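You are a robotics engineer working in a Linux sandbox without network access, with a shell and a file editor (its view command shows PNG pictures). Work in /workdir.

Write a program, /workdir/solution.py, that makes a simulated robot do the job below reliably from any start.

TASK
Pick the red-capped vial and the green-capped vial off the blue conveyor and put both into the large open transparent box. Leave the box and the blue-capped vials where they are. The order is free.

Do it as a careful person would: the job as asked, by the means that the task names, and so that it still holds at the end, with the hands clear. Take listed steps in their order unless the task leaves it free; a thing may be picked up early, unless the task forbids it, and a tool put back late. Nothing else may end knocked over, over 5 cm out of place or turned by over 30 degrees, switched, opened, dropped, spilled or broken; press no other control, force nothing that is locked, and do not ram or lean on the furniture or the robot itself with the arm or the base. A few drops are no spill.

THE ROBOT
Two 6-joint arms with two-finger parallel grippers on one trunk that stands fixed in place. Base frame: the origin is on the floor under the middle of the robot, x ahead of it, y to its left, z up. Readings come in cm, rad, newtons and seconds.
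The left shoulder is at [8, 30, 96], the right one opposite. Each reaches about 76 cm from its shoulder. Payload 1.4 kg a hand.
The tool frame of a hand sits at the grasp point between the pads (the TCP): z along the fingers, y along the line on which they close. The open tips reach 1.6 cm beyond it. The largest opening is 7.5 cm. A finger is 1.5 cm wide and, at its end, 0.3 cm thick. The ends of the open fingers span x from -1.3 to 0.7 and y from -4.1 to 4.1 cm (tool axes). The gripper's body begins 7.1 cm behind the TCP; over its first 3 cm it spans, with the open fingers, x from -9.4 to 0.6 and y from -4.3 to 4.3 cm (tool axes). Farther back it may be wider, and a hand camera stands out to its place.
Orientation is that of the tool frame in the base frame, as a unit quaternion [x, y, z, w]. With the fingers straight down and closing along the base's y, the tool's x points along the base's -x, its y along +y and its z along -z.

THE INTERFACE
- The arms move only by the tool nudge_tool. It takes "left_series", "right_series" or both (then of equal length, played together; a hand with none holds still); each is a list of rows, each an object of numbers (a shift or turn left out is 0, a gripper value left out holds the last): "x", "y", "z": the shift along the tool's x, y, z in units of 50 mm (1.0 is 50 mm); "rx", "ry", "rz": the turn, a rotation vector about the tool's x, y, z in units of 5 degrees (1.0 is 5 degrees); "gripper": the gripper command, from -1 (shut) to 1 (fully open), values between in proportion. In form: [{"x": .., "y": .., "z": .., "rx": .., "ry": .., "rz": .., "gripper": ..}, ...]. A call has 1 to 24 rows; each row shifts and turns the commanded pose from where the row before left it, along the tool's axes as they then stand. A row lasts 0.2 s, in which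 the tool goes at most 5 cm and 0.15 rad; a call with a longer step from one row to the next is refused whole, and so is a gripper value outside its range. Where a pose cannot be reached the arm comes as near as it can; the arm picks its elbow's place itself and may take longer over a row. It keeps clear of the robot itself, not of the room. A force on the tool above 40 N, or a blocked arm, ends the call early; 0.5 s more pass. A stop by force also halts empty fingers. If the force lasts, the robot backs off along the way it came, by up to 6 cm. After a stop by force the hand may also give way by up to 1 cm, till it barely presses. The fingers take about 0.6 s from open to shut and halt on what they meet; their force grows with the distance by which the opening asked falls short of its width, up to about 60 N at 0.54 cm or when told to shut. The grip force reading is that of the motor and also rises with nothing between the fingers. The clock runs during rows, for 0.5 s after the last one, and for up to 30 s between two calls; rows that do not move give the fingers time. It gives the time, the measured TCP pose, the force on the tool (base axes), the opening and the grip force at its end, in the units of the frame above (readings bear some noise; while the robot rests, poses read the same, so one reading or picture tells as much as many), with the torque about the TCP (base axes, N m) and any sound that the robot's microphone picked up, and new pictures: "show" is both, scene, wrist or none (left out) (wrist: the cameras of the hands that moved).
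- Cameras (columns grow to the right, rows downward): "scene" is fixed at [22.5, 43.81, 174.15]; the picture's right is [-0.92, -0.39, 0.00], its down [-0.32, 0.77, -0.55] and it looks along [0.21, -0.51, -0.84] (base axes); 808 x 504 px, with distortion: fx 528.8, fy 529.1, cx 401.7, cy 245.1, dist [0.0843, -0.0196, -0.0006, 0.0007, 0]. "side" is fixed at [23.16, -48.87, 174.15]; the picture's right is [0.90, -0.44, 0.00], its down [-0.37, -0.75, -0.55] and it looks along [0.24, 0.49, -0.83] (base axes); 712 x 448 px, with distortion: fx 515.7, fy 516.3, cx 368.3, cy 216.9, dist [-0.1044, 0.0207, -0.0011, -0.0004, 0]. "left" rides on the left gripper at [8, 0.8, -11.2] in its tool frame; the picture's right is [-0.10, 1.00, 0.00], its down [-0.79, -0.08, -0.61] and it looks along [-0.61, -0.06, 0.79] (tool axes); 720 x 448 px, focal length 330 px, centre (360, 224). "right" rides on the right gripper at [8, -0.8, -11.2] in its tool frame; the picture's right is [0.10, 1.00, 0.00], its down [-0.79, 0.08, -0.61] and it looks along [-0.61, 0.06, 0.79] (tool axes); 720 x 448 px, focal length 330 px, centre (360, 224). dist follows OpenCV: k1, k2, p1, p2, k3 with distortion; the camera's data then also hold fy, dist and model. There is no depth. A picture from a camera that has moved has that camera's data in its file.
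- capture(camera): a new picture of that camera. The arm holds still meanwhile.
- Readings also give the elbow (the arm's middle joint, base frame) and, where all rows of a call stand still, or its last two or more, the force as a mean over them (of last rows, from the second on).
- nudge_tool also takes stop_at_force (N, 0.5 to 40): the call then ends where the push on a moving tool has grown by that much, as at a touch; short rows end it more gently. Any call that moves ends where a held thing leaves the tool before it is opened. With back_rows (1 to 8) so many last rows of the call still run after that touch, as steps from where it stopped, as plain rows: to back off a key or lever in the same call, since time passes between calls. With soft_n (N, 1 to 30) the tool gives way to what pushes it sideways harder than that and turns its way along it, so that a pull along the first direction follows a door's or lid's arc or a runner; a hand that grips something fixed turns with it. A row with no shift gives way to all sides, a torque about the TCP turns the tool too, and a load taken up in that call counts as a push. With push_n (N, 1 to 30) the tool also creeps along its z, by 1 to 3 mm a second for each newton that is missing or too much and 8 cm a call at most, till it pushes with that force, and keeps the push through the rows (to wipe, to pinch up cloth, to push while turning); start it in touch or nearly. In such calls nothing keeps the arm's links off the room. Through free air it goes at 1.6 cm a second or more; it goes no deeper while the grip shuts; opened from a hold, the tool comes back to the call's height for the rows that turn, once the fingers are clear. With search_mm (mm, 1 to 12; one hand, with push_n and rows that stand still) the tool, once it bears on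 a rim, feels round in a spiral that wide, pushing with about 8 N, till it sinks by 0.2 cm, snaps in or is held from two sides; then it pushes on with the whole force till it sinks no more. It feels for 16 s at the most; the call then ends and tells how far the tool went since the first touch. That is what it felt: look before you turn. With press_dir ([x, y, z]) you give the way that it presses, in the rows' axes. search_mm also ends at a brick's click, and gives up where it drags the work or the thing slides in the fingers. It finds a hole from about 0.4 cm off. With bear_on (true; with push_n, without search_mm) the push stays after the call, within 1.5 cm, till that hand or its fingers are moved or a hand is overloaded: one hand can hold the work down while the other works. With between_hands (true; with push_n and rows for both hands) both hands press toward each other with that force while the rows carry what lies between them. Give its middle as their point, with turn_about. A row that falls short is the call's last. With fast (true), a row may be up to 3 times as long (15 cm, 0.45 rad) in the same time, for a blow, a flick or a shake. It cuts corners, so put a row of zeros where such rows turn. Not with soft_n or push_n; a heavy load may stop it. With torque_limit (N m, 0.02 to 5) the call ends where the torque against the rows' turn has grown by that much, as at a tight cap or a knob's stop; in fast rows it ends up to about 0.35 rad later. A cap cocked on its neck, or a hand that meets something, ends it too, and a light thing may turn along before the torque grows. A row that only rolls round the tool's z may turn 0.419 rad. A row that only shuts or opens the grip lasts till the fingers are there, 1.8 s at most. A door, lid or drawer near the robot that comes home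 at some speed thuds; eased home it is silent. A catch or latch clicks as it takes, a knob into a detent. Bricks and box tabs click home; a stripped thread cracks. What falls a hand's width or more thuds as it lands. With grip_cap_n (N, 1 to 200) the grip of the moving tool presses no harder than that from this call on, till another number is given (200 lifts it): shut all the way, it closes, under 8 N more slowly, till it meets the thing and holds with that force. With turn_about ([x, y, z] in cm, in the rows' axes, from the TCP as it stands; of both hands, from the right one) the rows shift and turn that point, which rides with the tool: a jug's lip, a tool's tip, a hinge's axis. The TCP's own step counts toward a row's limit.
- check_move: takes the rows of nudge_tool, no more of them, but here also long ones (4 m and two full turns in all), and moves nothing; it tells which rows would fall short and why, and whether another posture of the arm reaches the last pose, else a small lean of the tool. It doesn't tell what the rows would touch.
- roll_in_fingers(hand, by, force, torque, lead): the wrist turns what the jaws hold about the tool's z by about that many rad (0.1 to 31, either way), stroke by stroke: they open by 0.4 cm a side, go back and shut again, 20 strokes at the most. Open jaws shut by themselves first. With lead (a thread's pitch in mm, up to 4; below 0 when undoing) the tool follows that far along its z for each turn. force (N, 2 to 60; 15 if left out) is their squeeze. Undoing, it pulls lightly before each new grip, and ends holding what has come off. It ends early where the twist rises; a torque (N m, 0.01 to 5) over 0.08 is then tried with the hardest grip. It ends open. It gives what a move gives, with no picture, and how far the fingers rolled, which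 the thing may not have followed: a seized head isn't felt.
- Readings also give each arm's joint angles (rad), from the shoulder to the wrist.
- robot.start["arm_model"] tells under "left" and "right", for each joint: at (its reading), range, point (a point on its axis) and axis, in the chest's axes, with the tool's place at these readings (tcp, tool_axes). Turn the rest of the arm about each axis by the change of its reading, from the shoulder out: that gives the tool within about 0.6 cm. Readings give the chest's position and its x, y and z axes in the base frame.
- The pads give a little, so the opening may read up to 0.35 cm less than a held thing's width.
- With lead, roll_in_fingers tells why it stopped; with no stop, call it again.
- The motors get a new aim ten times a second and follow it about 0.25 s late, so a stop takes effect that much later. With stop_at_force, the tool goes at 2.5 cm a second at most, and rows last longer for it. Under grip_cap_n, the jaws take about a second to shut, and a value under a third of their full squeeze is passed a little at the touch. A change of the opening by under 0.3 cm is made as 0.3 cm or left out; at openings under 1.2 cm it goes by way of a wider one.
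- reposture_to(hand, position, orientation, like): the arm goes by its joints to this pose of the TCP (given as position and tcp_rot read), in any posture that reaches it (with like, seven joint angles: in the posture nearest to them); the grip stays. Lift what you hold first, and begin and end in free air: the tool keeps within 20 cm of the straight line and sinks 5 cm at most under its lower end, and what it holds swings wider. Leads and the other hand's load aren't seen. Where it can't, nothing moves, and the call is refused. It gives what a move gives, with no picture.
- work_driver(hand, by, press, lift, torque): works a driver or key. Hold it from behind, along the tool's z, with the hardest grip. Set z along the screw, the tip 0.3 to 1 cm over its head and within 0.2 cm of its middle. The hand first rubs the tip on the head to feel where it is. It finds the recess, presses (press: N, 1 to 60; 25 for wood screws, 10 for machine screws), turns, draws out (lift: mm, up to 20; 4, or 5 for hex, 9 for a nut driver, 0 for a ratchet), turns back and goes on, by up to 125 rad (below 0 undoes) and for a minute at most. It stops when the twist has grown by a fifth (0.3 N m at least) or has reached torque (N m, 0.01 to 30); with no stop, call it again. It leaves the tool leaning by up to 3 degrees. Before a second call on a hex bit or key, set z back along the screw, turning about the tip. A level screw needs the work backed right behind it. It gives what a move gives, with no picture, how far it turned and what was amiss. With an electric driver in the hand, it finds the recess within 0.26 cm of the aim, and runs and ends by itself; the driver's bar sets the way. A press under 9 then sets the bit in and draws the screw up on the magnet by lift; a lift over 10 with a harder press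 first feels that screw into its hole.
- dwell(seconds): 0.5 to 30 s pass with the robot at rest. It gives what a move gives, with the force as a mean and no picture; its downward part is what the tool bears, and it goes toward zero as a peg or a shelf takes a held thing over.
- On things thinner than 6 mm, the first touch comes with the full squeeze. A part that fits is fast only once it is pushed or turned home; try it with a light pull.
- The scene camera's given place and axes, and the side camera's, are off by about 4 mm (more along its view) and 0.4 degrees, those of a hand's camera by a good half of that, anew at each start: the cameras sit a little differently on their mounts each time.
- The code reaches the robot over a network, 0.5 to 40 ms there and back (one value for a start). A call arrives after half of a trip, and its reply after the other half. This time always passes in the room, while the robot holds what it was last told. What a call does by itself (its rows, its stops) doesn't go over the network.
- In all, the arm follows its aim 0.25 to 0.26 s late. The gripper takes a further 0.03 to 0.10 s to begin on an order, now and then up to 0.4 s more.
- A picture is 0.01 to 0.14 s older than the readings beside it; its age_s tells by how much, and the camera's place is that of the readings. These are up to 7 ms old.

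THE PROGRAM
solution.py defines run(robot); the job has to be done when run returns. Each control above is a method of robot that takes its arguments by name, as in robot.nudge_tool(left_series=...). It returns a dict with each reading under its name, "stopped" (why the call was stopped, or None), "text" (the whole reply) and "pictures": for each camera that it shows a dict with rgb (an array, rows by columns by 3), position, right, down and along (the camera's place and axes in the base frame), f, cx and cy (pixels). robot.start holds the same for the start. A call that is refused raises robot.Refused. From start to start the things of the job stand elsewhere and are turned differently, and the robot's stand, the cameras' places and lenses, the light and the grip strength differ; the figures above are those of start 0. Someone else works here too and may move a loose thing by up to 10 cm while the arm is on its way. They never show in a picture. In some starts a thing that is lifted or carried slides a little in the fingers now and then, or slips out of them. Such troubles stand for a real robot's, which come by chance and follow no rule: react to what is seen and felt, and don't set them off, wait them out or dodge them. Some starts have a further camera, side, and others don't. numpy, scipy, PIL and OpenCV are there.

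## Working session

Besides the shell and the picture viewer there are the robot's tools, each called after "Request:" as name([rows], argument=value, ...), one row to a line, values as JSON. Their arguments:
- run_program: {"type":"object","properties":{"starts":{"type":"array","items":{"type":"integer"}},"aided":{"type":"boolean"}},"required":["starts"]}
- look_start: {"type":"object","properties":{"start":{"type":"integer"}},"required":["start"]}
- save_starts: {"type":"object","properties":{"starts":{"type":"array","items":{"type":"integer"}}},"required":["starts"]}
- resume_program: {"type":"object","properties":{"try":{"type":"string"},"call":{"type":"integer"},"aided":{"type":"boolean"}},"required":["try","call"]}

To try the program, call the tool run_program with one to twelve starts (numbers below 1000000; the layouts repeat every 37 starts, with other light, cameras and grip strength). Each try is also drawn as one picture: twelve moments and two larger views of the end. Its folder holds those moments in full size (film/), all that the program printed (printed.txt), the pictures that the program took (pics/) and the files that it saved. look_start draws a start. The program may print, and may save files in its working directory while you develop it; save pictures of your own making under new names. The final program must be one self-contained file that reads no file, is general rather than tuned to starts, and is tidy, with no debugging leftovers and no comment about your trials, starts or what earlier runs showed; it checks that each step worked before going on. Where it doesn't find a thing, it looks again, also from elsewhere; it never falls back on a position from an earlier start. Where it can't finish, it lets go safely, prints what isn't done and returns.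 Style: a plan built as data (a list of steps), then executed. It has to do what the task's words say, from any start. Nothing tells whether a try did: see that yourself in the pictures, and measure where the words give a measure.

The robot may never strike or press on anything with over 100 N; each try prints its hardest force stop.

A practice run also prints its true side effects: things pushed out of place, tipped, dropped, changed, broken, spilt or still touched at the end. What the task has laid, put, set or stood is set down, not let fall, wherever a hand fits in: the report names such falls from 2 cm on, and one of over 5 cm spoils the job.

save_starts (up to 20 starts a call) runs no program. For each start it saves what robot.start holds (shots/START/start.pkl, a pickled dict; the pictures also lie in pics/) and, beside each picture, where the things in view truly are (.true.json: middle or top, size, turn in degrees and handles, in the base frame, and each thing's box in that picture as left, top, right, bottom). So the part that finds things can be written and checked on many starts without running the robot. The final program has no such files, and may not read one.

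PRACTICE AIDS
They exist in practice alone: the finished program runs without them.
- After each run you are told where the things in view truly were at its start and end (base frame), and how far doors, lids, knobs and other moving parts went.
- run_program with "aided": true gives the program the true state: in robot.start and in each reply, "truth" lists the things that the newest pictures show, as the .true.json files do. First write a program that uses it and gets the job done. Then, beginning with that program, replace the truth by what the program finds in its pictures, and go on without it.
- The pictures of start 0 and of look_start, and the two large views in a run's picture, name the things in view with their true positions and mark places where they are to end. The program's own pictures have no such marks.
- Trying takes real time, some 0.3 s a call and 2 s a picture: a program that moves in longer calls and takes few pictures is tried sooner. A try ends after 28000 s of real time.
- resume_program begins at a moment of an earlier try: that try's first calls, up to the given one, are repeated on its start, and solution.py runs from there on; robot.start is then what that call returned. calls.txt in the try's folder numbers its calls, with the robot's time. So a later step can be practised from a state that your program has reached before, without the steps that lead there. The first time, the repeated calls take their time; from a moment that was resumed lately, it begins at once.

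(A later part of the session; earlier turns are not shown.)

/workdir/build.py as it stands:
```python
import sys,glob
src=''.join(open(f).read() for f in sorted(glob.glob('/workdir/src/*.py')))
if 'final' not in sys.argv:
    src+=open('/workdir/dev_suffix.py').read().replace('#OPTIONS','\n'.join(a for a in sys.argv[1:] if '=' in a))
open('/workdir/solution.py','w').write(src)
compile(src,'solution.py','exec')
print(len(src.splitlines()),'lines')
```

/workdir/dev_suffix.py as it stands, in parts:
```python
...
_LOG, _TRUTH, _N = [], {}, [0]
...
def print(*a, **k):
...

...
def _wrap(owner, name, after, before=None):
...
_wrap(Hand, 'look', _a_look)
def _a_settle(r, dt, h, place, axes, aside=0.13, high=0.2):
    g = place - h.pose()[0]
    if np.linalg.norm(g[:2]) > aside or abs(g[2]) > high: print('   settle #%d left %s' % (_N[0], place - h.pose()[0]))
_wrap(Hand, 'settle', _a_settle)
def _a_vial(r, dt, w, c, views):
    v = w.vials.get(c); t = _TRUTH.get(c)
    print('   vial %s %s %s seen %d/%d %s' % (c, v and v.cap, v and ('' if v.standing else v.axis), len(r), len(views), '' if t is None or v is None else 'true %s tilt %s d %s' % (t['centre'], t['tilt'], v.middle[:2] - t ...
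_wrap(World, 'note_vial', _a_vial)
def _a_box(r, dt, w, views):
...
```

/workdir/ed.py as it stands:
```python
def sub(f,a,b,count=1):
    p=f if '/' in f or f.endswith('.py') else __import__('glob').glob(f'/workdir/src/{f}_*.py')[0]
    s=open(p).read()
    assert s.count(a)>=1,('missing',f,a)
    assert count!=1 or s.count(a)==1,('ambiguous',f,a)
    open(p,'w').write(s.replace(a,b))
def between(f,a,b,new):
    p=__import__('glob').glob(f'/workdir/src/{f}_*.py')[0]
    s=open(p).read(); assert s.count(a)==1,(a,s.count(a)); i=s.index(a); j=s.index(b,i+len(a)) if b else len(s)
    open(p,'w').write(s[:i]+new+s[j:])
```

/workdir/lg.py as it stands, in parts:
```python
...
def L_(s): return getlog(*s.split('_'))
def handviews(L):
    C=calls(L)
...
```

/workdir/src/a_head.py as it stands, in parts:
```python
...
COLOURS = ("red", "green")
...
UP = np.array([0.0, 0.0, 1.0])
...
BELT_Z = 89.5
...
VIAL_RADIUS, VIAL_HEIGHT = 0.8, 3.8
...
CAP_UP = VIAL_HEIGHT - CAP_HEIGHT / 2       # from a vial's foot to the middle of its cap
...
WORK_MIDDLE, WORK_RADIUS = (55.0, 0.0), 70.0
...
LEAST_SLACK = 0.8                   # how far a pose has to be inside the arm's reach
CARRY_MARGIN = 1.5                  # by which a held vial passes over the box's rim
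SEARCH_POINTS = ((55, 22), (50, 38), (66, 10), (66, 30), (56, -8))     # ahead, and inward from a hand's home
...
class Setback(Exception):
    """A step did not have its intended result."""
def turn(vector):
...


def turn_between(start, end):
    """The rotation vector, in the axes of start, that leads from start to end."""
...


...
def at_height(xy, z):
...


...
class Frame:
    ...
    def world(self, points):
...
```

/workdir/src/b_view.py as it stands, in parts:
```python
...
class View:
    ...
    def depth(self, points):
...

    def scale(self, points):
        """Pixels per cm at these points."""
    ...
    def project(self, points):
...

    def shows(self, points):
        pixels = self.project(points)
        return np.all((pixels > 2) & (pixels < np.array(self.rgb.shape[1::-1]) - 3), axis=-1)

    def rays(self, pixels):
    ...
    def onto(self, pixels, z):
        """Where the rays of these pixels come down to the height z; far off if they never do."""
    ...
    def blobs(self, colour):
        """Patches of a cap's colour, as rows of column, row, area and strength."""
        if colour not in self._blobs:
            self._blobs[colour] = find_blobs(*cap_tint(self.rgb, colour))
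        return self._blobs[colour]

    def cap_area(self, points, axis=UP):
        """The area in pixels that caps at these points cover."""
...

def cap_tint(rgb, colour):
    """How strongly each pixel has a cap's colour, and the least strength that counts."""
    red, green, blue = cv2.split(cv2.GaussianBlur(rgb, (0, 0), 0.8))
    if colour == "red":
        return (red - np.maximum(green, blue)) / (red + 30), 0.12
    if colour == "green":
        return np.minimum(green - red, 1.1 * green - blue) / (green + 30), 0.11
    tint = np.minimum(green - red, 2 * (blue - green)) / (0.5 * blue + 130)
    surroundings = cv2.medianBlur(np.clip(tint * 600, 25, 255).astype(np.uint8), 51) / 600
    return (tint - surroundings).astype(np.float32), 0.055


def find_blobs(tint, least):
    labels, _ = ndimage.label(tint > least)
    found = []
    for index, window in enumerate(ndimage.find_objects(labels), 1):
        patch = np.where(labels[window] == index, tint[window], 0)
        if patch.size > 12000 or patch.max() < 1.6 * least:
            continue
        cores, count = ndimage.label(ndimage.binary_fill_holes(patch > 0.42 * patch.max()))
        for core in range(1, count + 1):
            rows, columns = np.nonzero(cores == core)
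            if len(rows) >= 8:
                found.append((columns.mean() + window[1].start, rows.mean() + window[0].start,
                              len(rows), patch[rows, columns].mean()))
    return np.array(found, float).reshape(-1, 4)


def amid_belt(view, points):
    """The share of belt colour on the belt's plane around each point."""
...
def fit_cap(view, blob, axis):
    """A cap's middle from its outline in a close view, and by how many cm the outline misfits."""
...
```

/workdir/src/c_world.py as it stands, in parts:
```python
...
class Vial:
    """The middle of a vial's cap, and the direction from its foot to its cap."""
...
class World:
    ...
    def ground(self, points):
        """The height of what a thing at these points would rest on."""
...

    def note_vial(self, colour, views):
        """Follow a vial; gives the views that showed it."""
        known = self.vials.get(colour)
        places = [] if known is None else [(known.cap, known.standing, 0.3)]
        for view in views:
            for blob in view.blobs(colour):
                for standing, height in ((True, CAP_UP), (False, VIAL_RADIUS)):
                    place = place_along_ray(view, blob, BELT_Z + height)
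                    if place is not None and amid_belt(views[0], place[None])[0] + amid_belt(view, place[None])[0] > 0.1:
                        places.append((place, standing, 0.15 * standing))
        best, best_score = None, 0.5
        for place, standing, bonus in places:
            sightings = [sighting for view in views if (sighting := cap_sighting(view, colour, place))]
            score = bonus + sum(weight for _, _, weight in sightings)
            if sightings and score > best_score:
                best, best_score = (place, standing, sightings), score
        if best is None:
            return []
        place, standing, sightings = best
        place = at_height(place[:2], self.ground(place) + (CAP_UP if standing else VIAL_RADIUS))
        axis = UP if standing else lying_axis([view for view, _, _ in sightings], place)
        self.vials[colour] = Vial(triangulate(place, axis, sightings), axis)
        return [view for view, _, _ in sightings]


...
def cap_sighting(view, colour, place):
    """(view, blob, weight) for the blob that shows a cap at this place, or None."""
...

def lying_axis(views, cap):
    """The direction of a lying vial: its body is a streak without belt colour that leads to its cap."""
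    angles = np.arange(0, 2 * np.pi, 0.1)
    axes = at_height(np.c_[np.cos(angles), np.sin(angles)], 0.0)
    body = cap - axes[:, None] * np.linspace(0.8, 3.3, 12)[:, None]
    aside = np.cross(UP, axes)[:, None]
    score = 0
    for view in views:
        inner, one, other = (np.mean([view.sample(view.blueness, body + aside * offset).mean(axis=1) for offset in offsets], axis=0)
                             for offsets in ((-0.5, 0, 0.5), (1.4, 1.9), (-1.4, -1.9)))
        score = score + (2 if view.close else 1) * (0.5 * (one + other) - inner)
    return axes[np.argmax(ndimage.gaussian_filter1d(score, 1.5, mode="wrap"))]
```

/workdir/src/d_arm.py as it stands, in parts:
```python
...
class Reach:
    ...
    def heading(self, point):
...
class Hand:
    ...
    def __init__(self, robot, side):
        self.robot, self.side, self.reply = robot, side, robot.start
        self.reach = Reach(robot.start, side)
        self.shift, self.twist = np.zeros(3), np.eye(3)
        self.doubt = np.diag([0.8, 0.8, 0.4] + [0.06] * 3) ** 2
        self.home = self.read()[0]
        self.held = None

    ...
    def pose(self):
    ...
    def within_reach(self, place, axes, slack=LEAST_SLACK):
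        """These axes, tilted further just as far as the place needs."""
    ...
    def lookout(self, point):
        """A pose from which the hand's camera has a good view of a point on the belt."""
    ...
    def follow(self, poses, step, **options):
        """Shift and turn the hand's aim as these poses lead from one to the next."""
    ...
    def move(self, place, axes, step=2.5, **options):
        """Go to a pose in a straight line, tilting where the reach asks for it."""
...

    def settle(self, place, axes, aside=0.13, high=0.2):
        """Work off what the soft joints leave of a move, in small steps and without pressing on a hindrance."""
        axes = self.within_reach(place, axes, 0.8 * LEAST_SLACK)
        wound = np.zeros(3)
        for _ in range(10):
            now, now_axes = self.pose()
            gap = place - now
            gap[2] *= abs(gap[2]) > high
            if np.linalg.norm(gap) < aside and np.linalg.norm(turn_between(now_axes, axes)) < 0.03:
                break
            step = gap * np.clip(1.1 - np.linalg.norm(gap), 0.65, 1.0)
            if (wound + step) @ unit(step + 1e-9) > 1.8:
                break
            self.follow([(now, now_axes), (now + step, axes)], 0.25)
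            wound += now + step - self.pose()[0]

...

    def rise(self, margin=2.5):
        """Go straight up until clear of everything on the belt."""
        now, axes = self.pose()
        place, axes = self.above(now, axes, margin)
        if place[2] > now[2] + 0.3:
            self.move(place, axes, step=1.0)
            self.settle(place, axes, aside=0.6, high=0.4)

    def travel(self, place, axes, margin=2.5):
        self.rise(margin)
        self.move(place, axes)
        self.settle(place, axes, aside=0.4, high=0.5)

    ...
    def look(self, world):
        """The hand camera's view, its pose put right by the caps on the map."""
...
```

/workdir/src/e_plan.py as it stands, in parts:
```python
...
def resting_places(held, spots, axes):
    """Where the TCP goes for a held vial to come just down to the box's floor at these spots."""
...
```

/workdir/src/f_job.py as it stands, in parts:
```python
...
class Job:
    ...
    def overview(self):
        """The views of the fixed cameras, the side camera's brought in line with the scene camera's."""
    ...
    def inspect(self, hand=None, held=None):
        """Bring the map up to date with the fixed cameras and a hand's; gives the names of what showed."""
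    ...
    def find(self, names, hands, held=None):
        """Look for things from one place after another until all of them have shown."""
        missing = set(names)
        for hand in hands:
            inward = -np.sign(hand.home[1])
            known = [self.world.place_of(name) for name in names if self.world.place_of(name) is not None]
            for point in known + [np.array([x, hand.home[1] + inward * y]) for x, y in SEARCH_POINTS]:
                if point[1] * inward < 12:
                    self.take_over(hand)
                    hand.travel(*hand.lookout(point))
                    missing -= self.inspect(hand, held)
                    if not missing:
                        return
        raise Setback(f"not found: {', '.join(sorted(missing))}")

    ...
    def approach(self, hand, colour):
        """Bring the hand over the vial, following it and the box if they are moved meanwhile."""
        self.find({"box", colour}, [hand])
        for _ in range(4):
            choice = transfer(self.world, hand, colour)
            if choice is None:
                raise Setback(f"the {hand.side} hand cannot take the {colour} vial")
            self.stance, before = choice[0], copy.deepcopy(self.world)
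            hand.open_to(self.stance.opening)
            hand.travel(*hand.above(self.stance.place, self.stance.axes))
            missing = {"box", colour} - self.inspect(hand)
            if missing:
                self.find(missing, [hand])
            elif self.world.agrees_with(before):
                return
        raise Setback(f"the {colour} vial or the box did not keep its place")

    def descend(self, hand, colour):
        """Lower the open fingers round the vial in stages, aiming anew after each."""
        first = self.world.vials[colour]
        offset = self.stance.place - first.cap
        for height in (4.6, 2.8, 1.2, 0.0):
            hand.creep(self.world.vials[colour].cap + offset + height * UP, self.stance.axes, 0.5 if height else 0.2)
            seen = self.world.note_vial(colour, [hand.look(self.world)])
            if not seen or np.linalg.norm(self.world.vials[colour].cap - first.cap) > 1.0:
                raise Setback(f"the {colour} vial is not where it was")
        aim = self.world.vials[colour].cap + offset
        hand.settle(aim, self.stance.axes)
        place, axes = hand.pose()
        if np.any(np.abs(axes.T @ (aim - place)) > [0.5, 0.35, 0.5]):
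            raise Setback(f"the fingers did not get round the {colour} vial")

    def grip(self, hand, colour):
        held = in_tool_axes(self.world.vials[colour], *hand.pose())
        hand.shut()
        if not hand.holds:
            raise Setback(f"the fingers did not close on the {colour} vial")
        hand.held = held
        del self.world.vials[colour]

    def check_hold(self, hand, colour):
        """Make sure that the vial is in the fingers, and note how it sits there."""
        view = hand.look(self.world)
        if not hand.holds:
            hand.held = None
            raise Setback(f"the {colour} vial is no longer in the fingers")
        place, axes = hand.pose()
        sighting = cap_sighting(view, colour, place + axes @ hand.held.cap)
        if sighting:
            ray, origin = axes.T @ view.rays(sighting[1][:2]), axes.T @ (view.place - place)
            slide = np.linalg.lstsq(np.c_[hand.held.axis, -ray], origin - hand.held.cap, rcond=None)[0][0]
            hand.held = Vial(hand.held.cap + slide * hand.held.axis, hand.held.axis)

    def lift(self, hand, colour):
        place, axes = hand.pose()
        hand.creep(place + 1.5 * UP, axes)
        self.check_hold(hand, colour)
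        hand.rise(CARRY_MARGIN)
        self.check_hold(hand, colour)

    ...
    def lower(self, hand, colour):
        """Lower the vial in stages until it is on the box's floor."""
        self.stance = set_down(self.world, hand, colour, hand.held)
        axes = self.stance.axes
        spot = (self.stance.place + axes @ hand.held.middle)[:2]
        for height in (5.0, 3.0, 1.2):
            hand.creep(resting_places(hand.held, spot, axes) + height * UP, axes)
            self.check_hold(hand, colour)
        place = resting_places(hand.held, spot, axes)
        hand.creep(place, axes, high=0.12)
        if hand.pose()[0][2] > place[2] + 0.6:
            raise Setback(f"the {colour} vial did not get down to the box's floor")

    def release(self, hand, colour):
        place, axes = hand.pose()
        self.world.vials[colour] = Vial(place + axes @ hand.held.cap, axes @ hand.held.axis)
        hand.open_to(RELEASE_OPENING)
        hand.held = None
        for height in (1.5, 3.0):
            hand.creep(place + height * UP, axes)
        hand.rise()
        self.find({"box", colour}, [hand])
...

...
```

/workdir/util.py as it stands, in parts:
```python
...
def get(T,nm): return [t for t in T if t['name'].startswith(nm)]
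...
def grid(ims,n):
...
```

```bash
cd /workdir; python - <<'EOF'
from ed import *
sub('d','np.diag([0.8, 0.8, 0.4] + [0.06] * 3) ** 2','np.diag([0.9] * 3 + [0.06] * 3) ** 2')
between('d','    def settle(','    def rise(','''    def gap_to(self, place):
        """The way to a place: ahead along the arm, to its left, and up."""
        return (place - self.pose()[0]) @ turn(self.reach.heading(place) * UP)

    def settle(self, place, axes, within):
        """Work off what the joints' friction leaves of a move, in small steps and without pressing on a hindrance."""
        axes = self.within_reach(place, axes, 0.8 * LEAST_SLACK)
        wound = np.zeros(3)
        for _ in range(16):
            now, now_axes = self.pose()
            gap, rotation = self.gap_to(place), turn_between(now_axes, axes)
            off, askew = np.abs(gap) > within, np.linalg.norm(rotation) > 0.05
            if not off.any() and not askew:
                break
            limit = np.maximum(SMALL_STEP, 0.4 * np.abs(gap))
            step = turn(self.reach.heading(place) * UP) @ np.clip(gap * off, -limit, limit)
            if wound @ step > 2.6 * np.linalg.norm(step):
                break
            self.follow([(now, now_axes), (now + step, now_axes @ turn(0.5 * askew * rotation))], 0.3)
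            wound += now + step - self.pose()[0]

    def creep(self, place, axes, within):
        """Go slowly to a pose among the things on the belt, the last bit in small steps."""
        now, now_axes = self.pose()
        way = place - now + UP * np.clip(now[2] - place[2], 0, 1.1 - within[2])
        if np.linalg.norm(way) > 0.5:
            self.move(now + way, axes, step=0.4)
        self.settle(place, axes, within)

''')
sub('d','self.settle(place, axes, aside=0.6, high=0.4)','self.settle(place, axes, ROUGHLY)')
sub('d','self.settle(place, axes, aside=0.4, high=0.5)','self.settle(place, axes, ROUGHLY)')
sub('a','CARRY_MARGIN = 1.5 ','''ROUGHLY, IN_LINE, EXACTLY = (0.6, 0.5, 0.6), (0.3, 0.13, 0.6), (0.35, 0.13, 0.25)    # ahead, aside, up
SMALL_STEP = np.array([0.12, 0.3, 0.3])
CARRY_MARGIN = 1.8 ''')
between('f','        for height in (4.6, 2.8, 1.2, 0.0):','    def grip(','''        for height, within in ((4.6, IN_LINE), (2.8, IN_LINE), (1.3, IN_LINE), (0.0, EXACTLY)):
            hand.creep(self.world.vials[colour].cap + offset + height * UP, self.stance.axes, within)
            view = hand.look(self.world)
            if not self.world.confirm_vial(colour, [view]) and view.shows(first.cap, 1.0):
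                raise Setback(f"the {colour} vial is not where it was")
        aim = self.world.vials[colour].cap + offset
        hand.settle(aim, self.stance.axes, (0.45, 0.15, 0.4))
        ahead, aside, up = hand.gap_to(aim)
        if abs(ahead) > 0.6 or abs(aside) > 0.35 or not -0.5 < up < 1.0:
            raise Setback(f"the fingers did not get round the {colour} vial")

''')
sub('f','hand.creep(place + 1.5 * UP, axes)','hand.creep(place + 1.5 * UP, axes, IN_LINE)')
sub('f','hand.creep(resting_places(hand.held, spot, axes) + height * UP, axes)','hand.creep(resting_places(hand.held, spot, axes) + height * UP, axes, IN_LINE)')
sub('f','hand.creep(place, axes, high=0.12)','hand.creep(place - 0.15 * UP, axes, (0.5, 0.3, 0.25))')
sub('f','hand.creep(place + height * UP, axes)','hand.creep(place + height * UP, axes, IN_LINE)')
sub('f','''            missing = {"box", colour} - self.inspect(hand)
            if missing:
                self.find(missing, [hand])
            elif''','''            if "box" not in self.inspect(hand):
                self.find({"box"}, [hand])
            elif''')
sub('b','''    def shows(self, points):
        pixels = self.project(points)
        return np.all((pixels > 2) & (pixels < np.array(self.rgb.shape[1::-1]) - 3), axis=-1)''','''    def shows(self, points, margin=0.0):
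        """Whether the points are in the picture, with so many cm to spare."""
        pixels, edge = self.project(points), 2 + margin * self.scale(points)[..., None]
        return np.all((pixels > edge) & (pixels < np.array(self.rgb.shape[1::-1]) - 1 - edge), axis=-1)''')
sub('b','''        if patch.size > 12000 or patch.max() < 1.6 * least:
            continue''','''        cut_off = any(span.start == 0 or span.stop == size for span, size in zip(window, tint.shape))
        if cut_off or patch.size > 12000 or patch.max() < 1.6 * least:
            continue''')
between('c','    def note_vial(','def lying_axis(','''    def confirm_vial(self, colour, views):
        """Tells whether a vial shows where the map has it, and refines its place."""
        known = self.vials[colour]
        sightings = cap_sightings(views, colour, known.cap)
        if sightings:
            self.settle_vial(colour, known.cap, known.axis, sightings, 0.25)
        return bool(sightings)

    def settle_vial(self, colour, place, axis, sightings, spread):
        standing = axis[2] > 0.7
        place = at_height(place[:2], self.ground(place) + (CAP_UP if standing else VIAL_RADIUS))
        axis = UP if standing else lying_axis([view for view, _, _ in sightings], place)
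        self.vials[colour] = Vial(triangulate(place, spread, axis, sightings), axis)

    def note_vial(self, colour, views):
        """Follow a vial, wherever it has got to; tells whether it showed."""
        known = self.vials.get(colour)
        guesses = [] if known is None else [(known.cap, known.axis, 0.25, 0.4)]
        for view, (axis, height) in itertools.product(views, ((UP, CAP_UP), (UP * 0, VIAL_RADIUS))):
            for blob in view.blobs(colour):
                place = view.onto(blob[:2], BELT_Z + height)
                if (np.linalg.norm(place[:2] - WORK_MIDDLE) < WORK_RADIUS - 15 and view.rays(blob[:2])[2] < -0.2
                        and max(amid_belt(other, place[None])[0] for other in views) > 0.1):
                    guesses.append((place, axis, 1.0, 0.1 * axis[2]))
        best, best_score = None, 0.5
        for place, axis, spread, bonus in guesses:
            sightings = cap_sightings(views, colour, place)
            score = bonus + sum(weight for _, _, weight in sightings)
            if sightings and score > best_score:
                best, best_score = (place, axis, sightings, spread), score
        if best:
            self.settle_vial(colour, *best)
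        return best is not None


def cap_sightings(views, colour, place):
    """(view, blob, weight) for each view that shows a cap at this place. Shade makes a cap's blob smaller."""
    sightings = []
    for view in views:
        blobs = view.blobs(colour)
        if len(blobs) and view.depth(place) > 4:
            gaps = np.linalg.norm(blobs[:, :2] - view.project(place), axis=1) / view.scale(place)
            sizes = np.log(blobs[:, 2] / view.cap_area(place))
            weights = np.exp(-0.5 * (gaps / 0.55) ** 2 - 0.5 * (sizes / np.where(sizes > 0, 0.5, 0.75)) ** 2)
            weights *= np.minimum(blobs[:, 3] / 0.2, 1)
            if weights.max() > 0.2:
                sightings.append((view, blobs[weights.argmax()], weights.max() * (2 if view.close else 1)))
    return sightings


def triangulate(place, spread, axis, sightings):
    """The cap's middle that agrees best with its sightings and with a guess of its place."""
    information = np.diag(1 / np.array([spread, spread, 0.12]) ** 2)
    total = information @ place
    for view, blob, _ in sightings:
        ray = view.rays(blob[:2])
        point, across, along = view.place + ray * np.linalg.norm(place - view.place), 0.07 if view.close else 0.2, 50.0
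        if view.close and ray[2] < -0.25:
            middle, misfit = fit_cap(view, blob, axis)
            if misfit < 0.03 and np.linalg.norm(middle - place) < 1.5:
                point, across, along = middle, 0.04, 0.025 * view.depth(middle)
        weight = np.eye(3) / across ** 2 + np.outer(ray, ray) * (1 / along ** 2 - 1 / across ** 2)
        information, total = information + weight, total + weight @ point
    return np.linalg.solve(information, total)


''')
sub('f','''        sighting = cap_sighting(view, colour, place + axes @ hand.held.cap)
        if sighting:
            ray, origin = axes.T @ view.rays(sighting[1][:2]), axes.T @ (view.place - place)''','''        for _, blob, _ in cap_sightings([view], colour, place + axes @ hand.held.cap):
            ray, origin = axes.T @ view.rays(blob[:2]), axes.T @ (view.place - place)''')
sub('f','hand.travel(*hand.lookout(point))','hand.travel(*hand.lookout(point), 4.0)')
sub('dev_suffix.py','''def _a_settle(r, dt, h, place, axes, aside=0.13, high=0.2):
    g = place - h.pose()[0]
    if np.linalg.norm(g[:2]) > aside or abs(g[2]) > high: print('   settle #%d left %s' % (_N[0], place - h.pose()[0]))
_wrap(Hand, 'settle', _a_settle)''','''_S = [0]
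def _a_settle(r, dt, h, place, axes, within):
    g = h.gap_to(place); zs = [e[2][h.side + '_position'][2] + h.shift[2] - place[2] for e in [e for e in _LOG if e[0] != 'state'][_S[0]:] if h.side + '_position' in e[2]]
    if np.any(abs(g) > within) or within[2] < 0.5: print('   settle #%d %s %s z %s' % (_N[0], 'LEFT' if np.any(abs(g) > within) else 'ok', g, np.array(zs)))
_wrap(Hand, 'settle', _a_settle, lambda *a: _S.__setitem__(0, _N[0]))''')
sub('dev_suffix.py',"len(r), len(views)","r, len(views)")
sub('dev_suffix.py',"_wrap(World, 'note_vial', _a_vial)","_wrap(World, 'note_vial', _a_vial); _wrap(World, 'confirm_vial', _a_vial)")
EOF
cat > a5.py <<'EOF'
# size and strength of the cap blobs in hand views, against expectation
from lg import *
for r in sys.argv[1:]:
    L=L_(r); out=[]
    for n,st,rep,v,p,R in handviews(L):
        items=[(c,cap,'free') for c,(cap,ax) in st['vials'].items()]
        if st['held']: items.append(([c for c in COLOURS if c not in st['vials']][0],p+R@st['held'][0],'held'))
        for c,cap,k in items:
            if not v.shows(cap,1.0) or v.depth(cap)>19: continue
            b=v.blobs(c); 
            if not len(b): out.append(f'{n}{c[0]}{k[0]}:none'); continue
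            g=np.linalg.norm(b[:,:2]-v.project(cap),axis=1)/v.scale(cap); i=g.argmin()
            out.append(f'{n}{c[0]}{k[0]}:{g[i]:.1f}/{b[i,2]/v.cap_area(cap):.1f}/{b[i,3]:.2f}')
    print(r,' '.join(out))
EOF
python a5.py 6_1 6_2 6_3 6_4 6_5 6_6; python build.py
```

```text
6_1 13rf:0.1/1.0/0.49 17rf:0.1/1.0/0.46 20rf:0.1/0.8/0.40 22rf:0.1/0.7/0.31 31rf:0.1/0.6/0.32 47rf:0.0/1.0/0.48 51rf:0.0/1.0/0.48 53rf:0.1/0.9/0.40 56rf:0.1/0.7/0.31 61rf:0.1/0.6/0.32
6_2 13gf:0.0/1.0/0.34 17gf:0.1/1.0/0.32 19gf:0.0/0.9/0.30 23gf:0.1/0.8/0.22 27gf:0.1/0.9/0.22 32gh:0.2/0.7/0.20 34gh:0.2/0.7/0.21 37rf:0.1/1.1/0.49 37gh:0.2/0.7/0.21 40rf:0.1/1.1/0.49 40gh:0.2/0.7/0.20 45gh:0.2/0.7/0.19 48gh:0.2/0.7/0.18 52gh:0.3/0.3/0.16 77rf:0.1/1.0/0.50 77gf:0.1/0.9/0.28 80rf:0.0/1.0/0.49 80gf:0.0/0.9/0.28 83rf:0.1/0.9/0.43 83gf:0.1/0.9/0.28 86rf:0.2/0.6/0.46 91rf:0.2/0.6/0.43 97gf:0.0/1.0/0.28 97rh:0.2/0.5/0.32 99gf:0.1/0.9/0.28 99rh:0.2/0.5/0.34 103gf:0.0/0.9/0.33 103rh:0.2/0.5/0.34 106gf:0.1/0.9/0.33 106rh:0.2/0.5/0.34 109gf:0.0/1.0/0.32 109rh:0.1/0.5/0.33 112gf:0.0/0.9/0.31 112rh:0.2/0.5/0.33 117gf:0.0/0.9/0.31 117rh:0.2/0.5/0.33
6_3 14gf:0.0/0.9/0.33 17gf:0.0/0.9/0.31 21gf:0.0/0.9/0.26 25gf:0.0/0.8/0.20 31gf:0.0/0.7/0.18 49gf:0.0/0.9/0.33 53gf:0.0/0.9/0.30 55gf:0.1/0.8/0.26 57gf:0.0/0.7/0.21 69gf:0.1/0.8/0.20 88gf:0.0/0.9/0.33 92gf:0.0/0.9/0.32 94gf:0.0/0.8/0.25 96gf:0.0/0.8/0.22 104gf:0.1/0.7/0.21 108gh:0.4/0.5/0.16 112gh:0.3/0.5/0.16 116gh:0.2/0.6/0.18 119gh:0.2/0.6/0.18 122gh:0.2/0.6/0.17 125gh:0.2/0.6/0.16 129gh:0.2/0.6/0.16 156rf:0.0/0.9/0.44 161rf:0.1/0.9/0.43 164rf:0.2/0.8/0.40 166rf:0.1/0.6/0.35 176rf:0.1/0.6/0.27 182rh:0.3/0.5/0.23 184rh:0.1/0.5/0.25 187gf:0.0/0.8/0.27 187rh:0.0/0.5/0.22 190gf:0.0/0.8/0.27 190rh:0.0/0.5/0.23 192gf:0.6/0.1/0.18 192rh:0.1/0.5/0.23 197gf:0.3/0.1/0.15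 197rh:0.0/0.5/0.20 200gf:0.4/0.2/0.14 200rh:0.0/0.5/0.19
6_4 14gf:0.0/1.0/0.35 18gf:0.0/1.0/0.30 21gf:0.0/1.0/0.26 24gf:0.1/0.9/0.24 29gf:0.0/0.8/0.23 32gh:0.2/0.6/0.18 34gh:0.3/0.7/0.19 37gh:0.2/0.6/0.17 40gh:0.2/0.6/0.17 43gh:0.2/0.6/0.17 47gh:0.2/0.6/0.16 50gh:0.3/0.5/0.16 79rf:0.1/0.9/0.48 83rf:0.0/0.9/0.45 86rf:0.0/0.9/0.41 88rf:0.0/0.9/0.36 92rf:0.1/0.7/0.32 95rh:0.3/0.0/0.17 97rh:0.1/0.4/0.29 99gf:0.1/0.9/0.33 99rh:0.2/0.4/0.29 102gf:0.1/0.9/0.32 102rh:0.2/0.4/0.29 106gf:0.0/0.9/0.31 106rh:0.2/0.4/0.27 108gf:0.0/0.9/0.30 108rh:0.2/0.4/0.27 110gf:0.0/0.9/0.29 110rh:0.2/0.4/0.26
6_5 13rf:0.0/1.0/0.54 16rf:0.0/1.0/0.52 19rf:0.0/0.9/0.46 23rf:0.1/0.9/0.41 31rf:0.1/0.7/0.41 40rh:0.2/0.5/0.45 42rh:0.1/0.5/0.45 44gf:0.0/0.8/0.34 44rh:0.1/0.5/0.44 47gf:0.0/0.8/0.34 47rh:0.1/0.5/0.44 50gf:0.2/0.5/0.27 50rh:0.0/0.5/0.39 53gf:0.1/0.9/0.24 53rh:0.0/0.4/0.40 55gf:0.1/0.9/0.29 55rh:0.0/0.4/0.41 78gf:0.0/1.0/0.38 82gf:0.1/1.0/0.37 86gf:0.1/0.8/0.34 89gf:0.0/0.8/0.28 95gf:0.0/0.8/0.26 99gh:0.2/0.9/0.23 102gh:0.0/1.0/0.23 105gh:0.0/0.8/0.22 108gh:0.0/0.8/0.21 113rf:0.1/1.0/0.50 113gh:0.0/0.8/0.21 115rf:0.2/0.4/0.36 115gh:0.0/0.8/0.22 118rf:0.1/1.0/0.40 118gh:1.7/0.3/0.19
6_6 13gf:0.0/0.9/0.30 17gf:0.0/0.9/0.29 21gf:0.1/0.9/0.26 24gf:0.1/0.8/0.20 28gf:0.0/0.7/0.18 33gh:0.3/0.5/0.16 35gh:0.3/0.5/0.18 40gh:0.3/0.8/0.20 43gh:0.3/0.8/0.20 49gh:0.3/0.8/0.21 53gh:0.4/0.7/0.20 55gh:0.4/0.7/0.18 81rf:0.0/0.9/0.46 85rf:0.0/0.9/0.44 88rf:0.0/0.9/0.41 91rf:0.0/0.8/0.36 96rf:0.1/0.7/0.33 101rh:0.3/0.6/0.31 103rh:0.3/0.6/0.33 106gf:0.0/0.9/0.27 106rh:0.3/0.6/0.32 109gf:0.0/0.9/0.27 109rh:0.3/0.6/0.32 112gf:0.0/0.9/0.27 112rh:0.3/0.6/0.34 115gf:0.0/0.9/0.24 115rh:0.3/0.6/0.31 117gf:0.0/0.8/0.22 117rh:0.3/0.5/0.29
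1214 lines
```

```bash
cd /workdir; cat > a6.py <<'EOF'
from lg import *
ims=[]
for r,ns in [('6_2',(27,52)),('6_3',(31,108,200)),('6_4',(50,95)),('6_5',(118,)),('6_6',(28,53)),('6_1',(31,)),('6_4',(110,))]:
    for n,st,rep,v,p,R in handviews(L_(r)):
        if n not in ns: continue
        if st['held']: c,cap=[c for c in COLOURS if c not in st['vials']][0],p+R@st['held'][0]
        else: c=min(st['vials'],key=lambda c:np.linalg.norm(st['vials'][c][0]-p)); cap=st['vials'][c][0]
        u=v.project(cap).astype(int); sl=np.s_[u[1]-35:u[1]+25,u[0]-36:u[0]+36]
        print(r,n,c,v.rgb[u[1]-5:u[1]-1,u[0]-8:u[0]+8].mean((0,1)))
        red,green,blue=cv2.split(cv2.GaussianBlur(v.rgb,(0,0),0.8))
        col=[(255*(v.rgb[sl]/255)**0.6)[:,:,::-1]]
        for off in (30,12):
            t=(red-np.maximum(green,blue))/(red+off) if c=='red' else np.minimum(green-red,1.1*green-blue)/(green+off)
            g=np.clip(t[sl]*500,0,255); col.append(np.dstack([g,g,np.where(t[sl]>0.115,255,g)]))
        ims.append(cv2.resize(np.vstack([x[::-1,::-1] for x in col]).astype(np.uint8),None,fx=2,fy=2))
cv2.imwrite('v/dark.png',grid(ims,12))
EOF
python a6.py
```

```text
6_2 27 green [19.98 49.5  34.78]
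6_2 52 green [78.53 90.66 96.84]
6_3 31 green [18.91 46.3  38.38]
6_3 108 green [36.75 47.02 57.86]
6_3 200 red [28.45 14.34 19.81]
6_4 50 green [47.31 55.52 54.16]
6_4 95 red [116.58 103.28 102.52]
6_5 118 green [150.94 162.84 161.25]
6_6 28 green [14.8  40.02 31.75]
6_6 53 green [10.75 30.67 23.33]
6_1 31 red [40.17 14.64 18.05]
6_4 110 red [29.41 10.94 12.44]
```

View /workdir/v/dark.png

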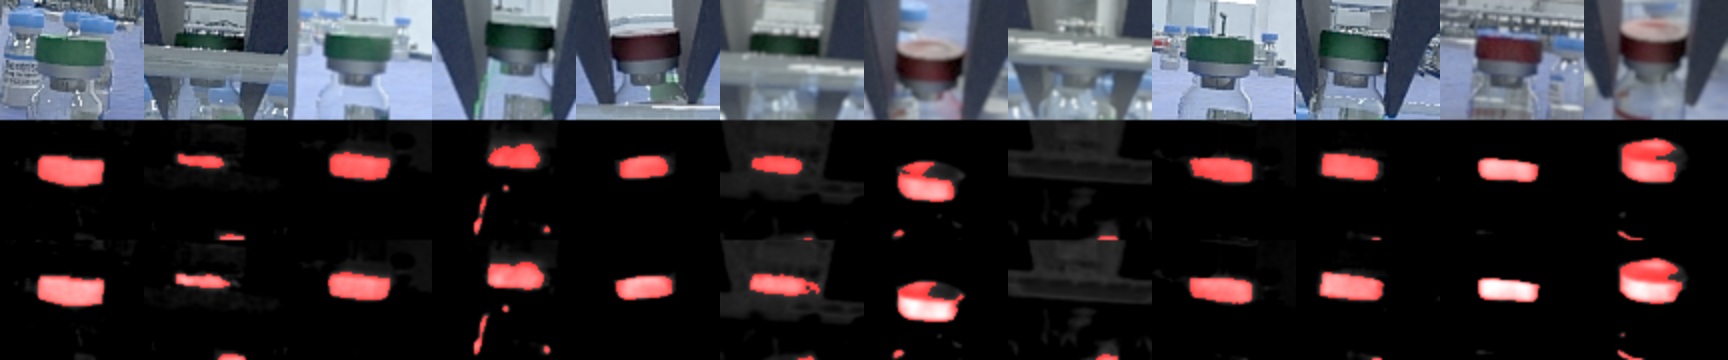

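```bash
cd /workdir; python - <<'EOF'
from ed import *
sub('b','cap_tint(self.rgb, colour))','cap_tint(self.rgb, colour, 15 if self.close else 30))')
sub('b','''def cap_tint(rgb, colour):
    """How strongly each pixel has a cap's colour, and the least strength that counts."""''','''def cap_tint(rgb, colour, dark):
    """How strongly each pixel has a cap's colour, and the least strength that counts; dark pixels count less."""''')
sub('b','/ (red + 30), 0.12','/ (red + dark), 0.12')
sub('b','/ (green + 30), 0.11','/ (green + dark), 0.11')
between('f','        first = self.world.vials[colour]\n','        aim = self','''        first, misses = self.world.vials[colour], 0
        offset = self.stance.place - first.cap
        for height, within in ((4.6, IN_LINE), (2.8, IN_LINE), (1.3, IN_LINE), (0.0, EXACTLY)):
            hand.creep(self.world.vials[colour].cap + offset + height * UP, self.stance.axes, within)
            view = hand.look(self.world)
            if self.world.confirm_vial(colour, [view]):
                misses = 0
            elif not self.world.note_vial(colour, self.overview() + [view]) and view.shows(first.cap, 1.0):
                misses += 1     # the box's rim can hide the cap at one height, but not at two
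            if misses > 1 or np.linalg.norm(self.world.vials[colour].cap - first.cap) > 1.0:
                raise Setback(f"the {colour} vial is not where it was")
''')
EOF
python build.py
```

```text
1218 lines
```

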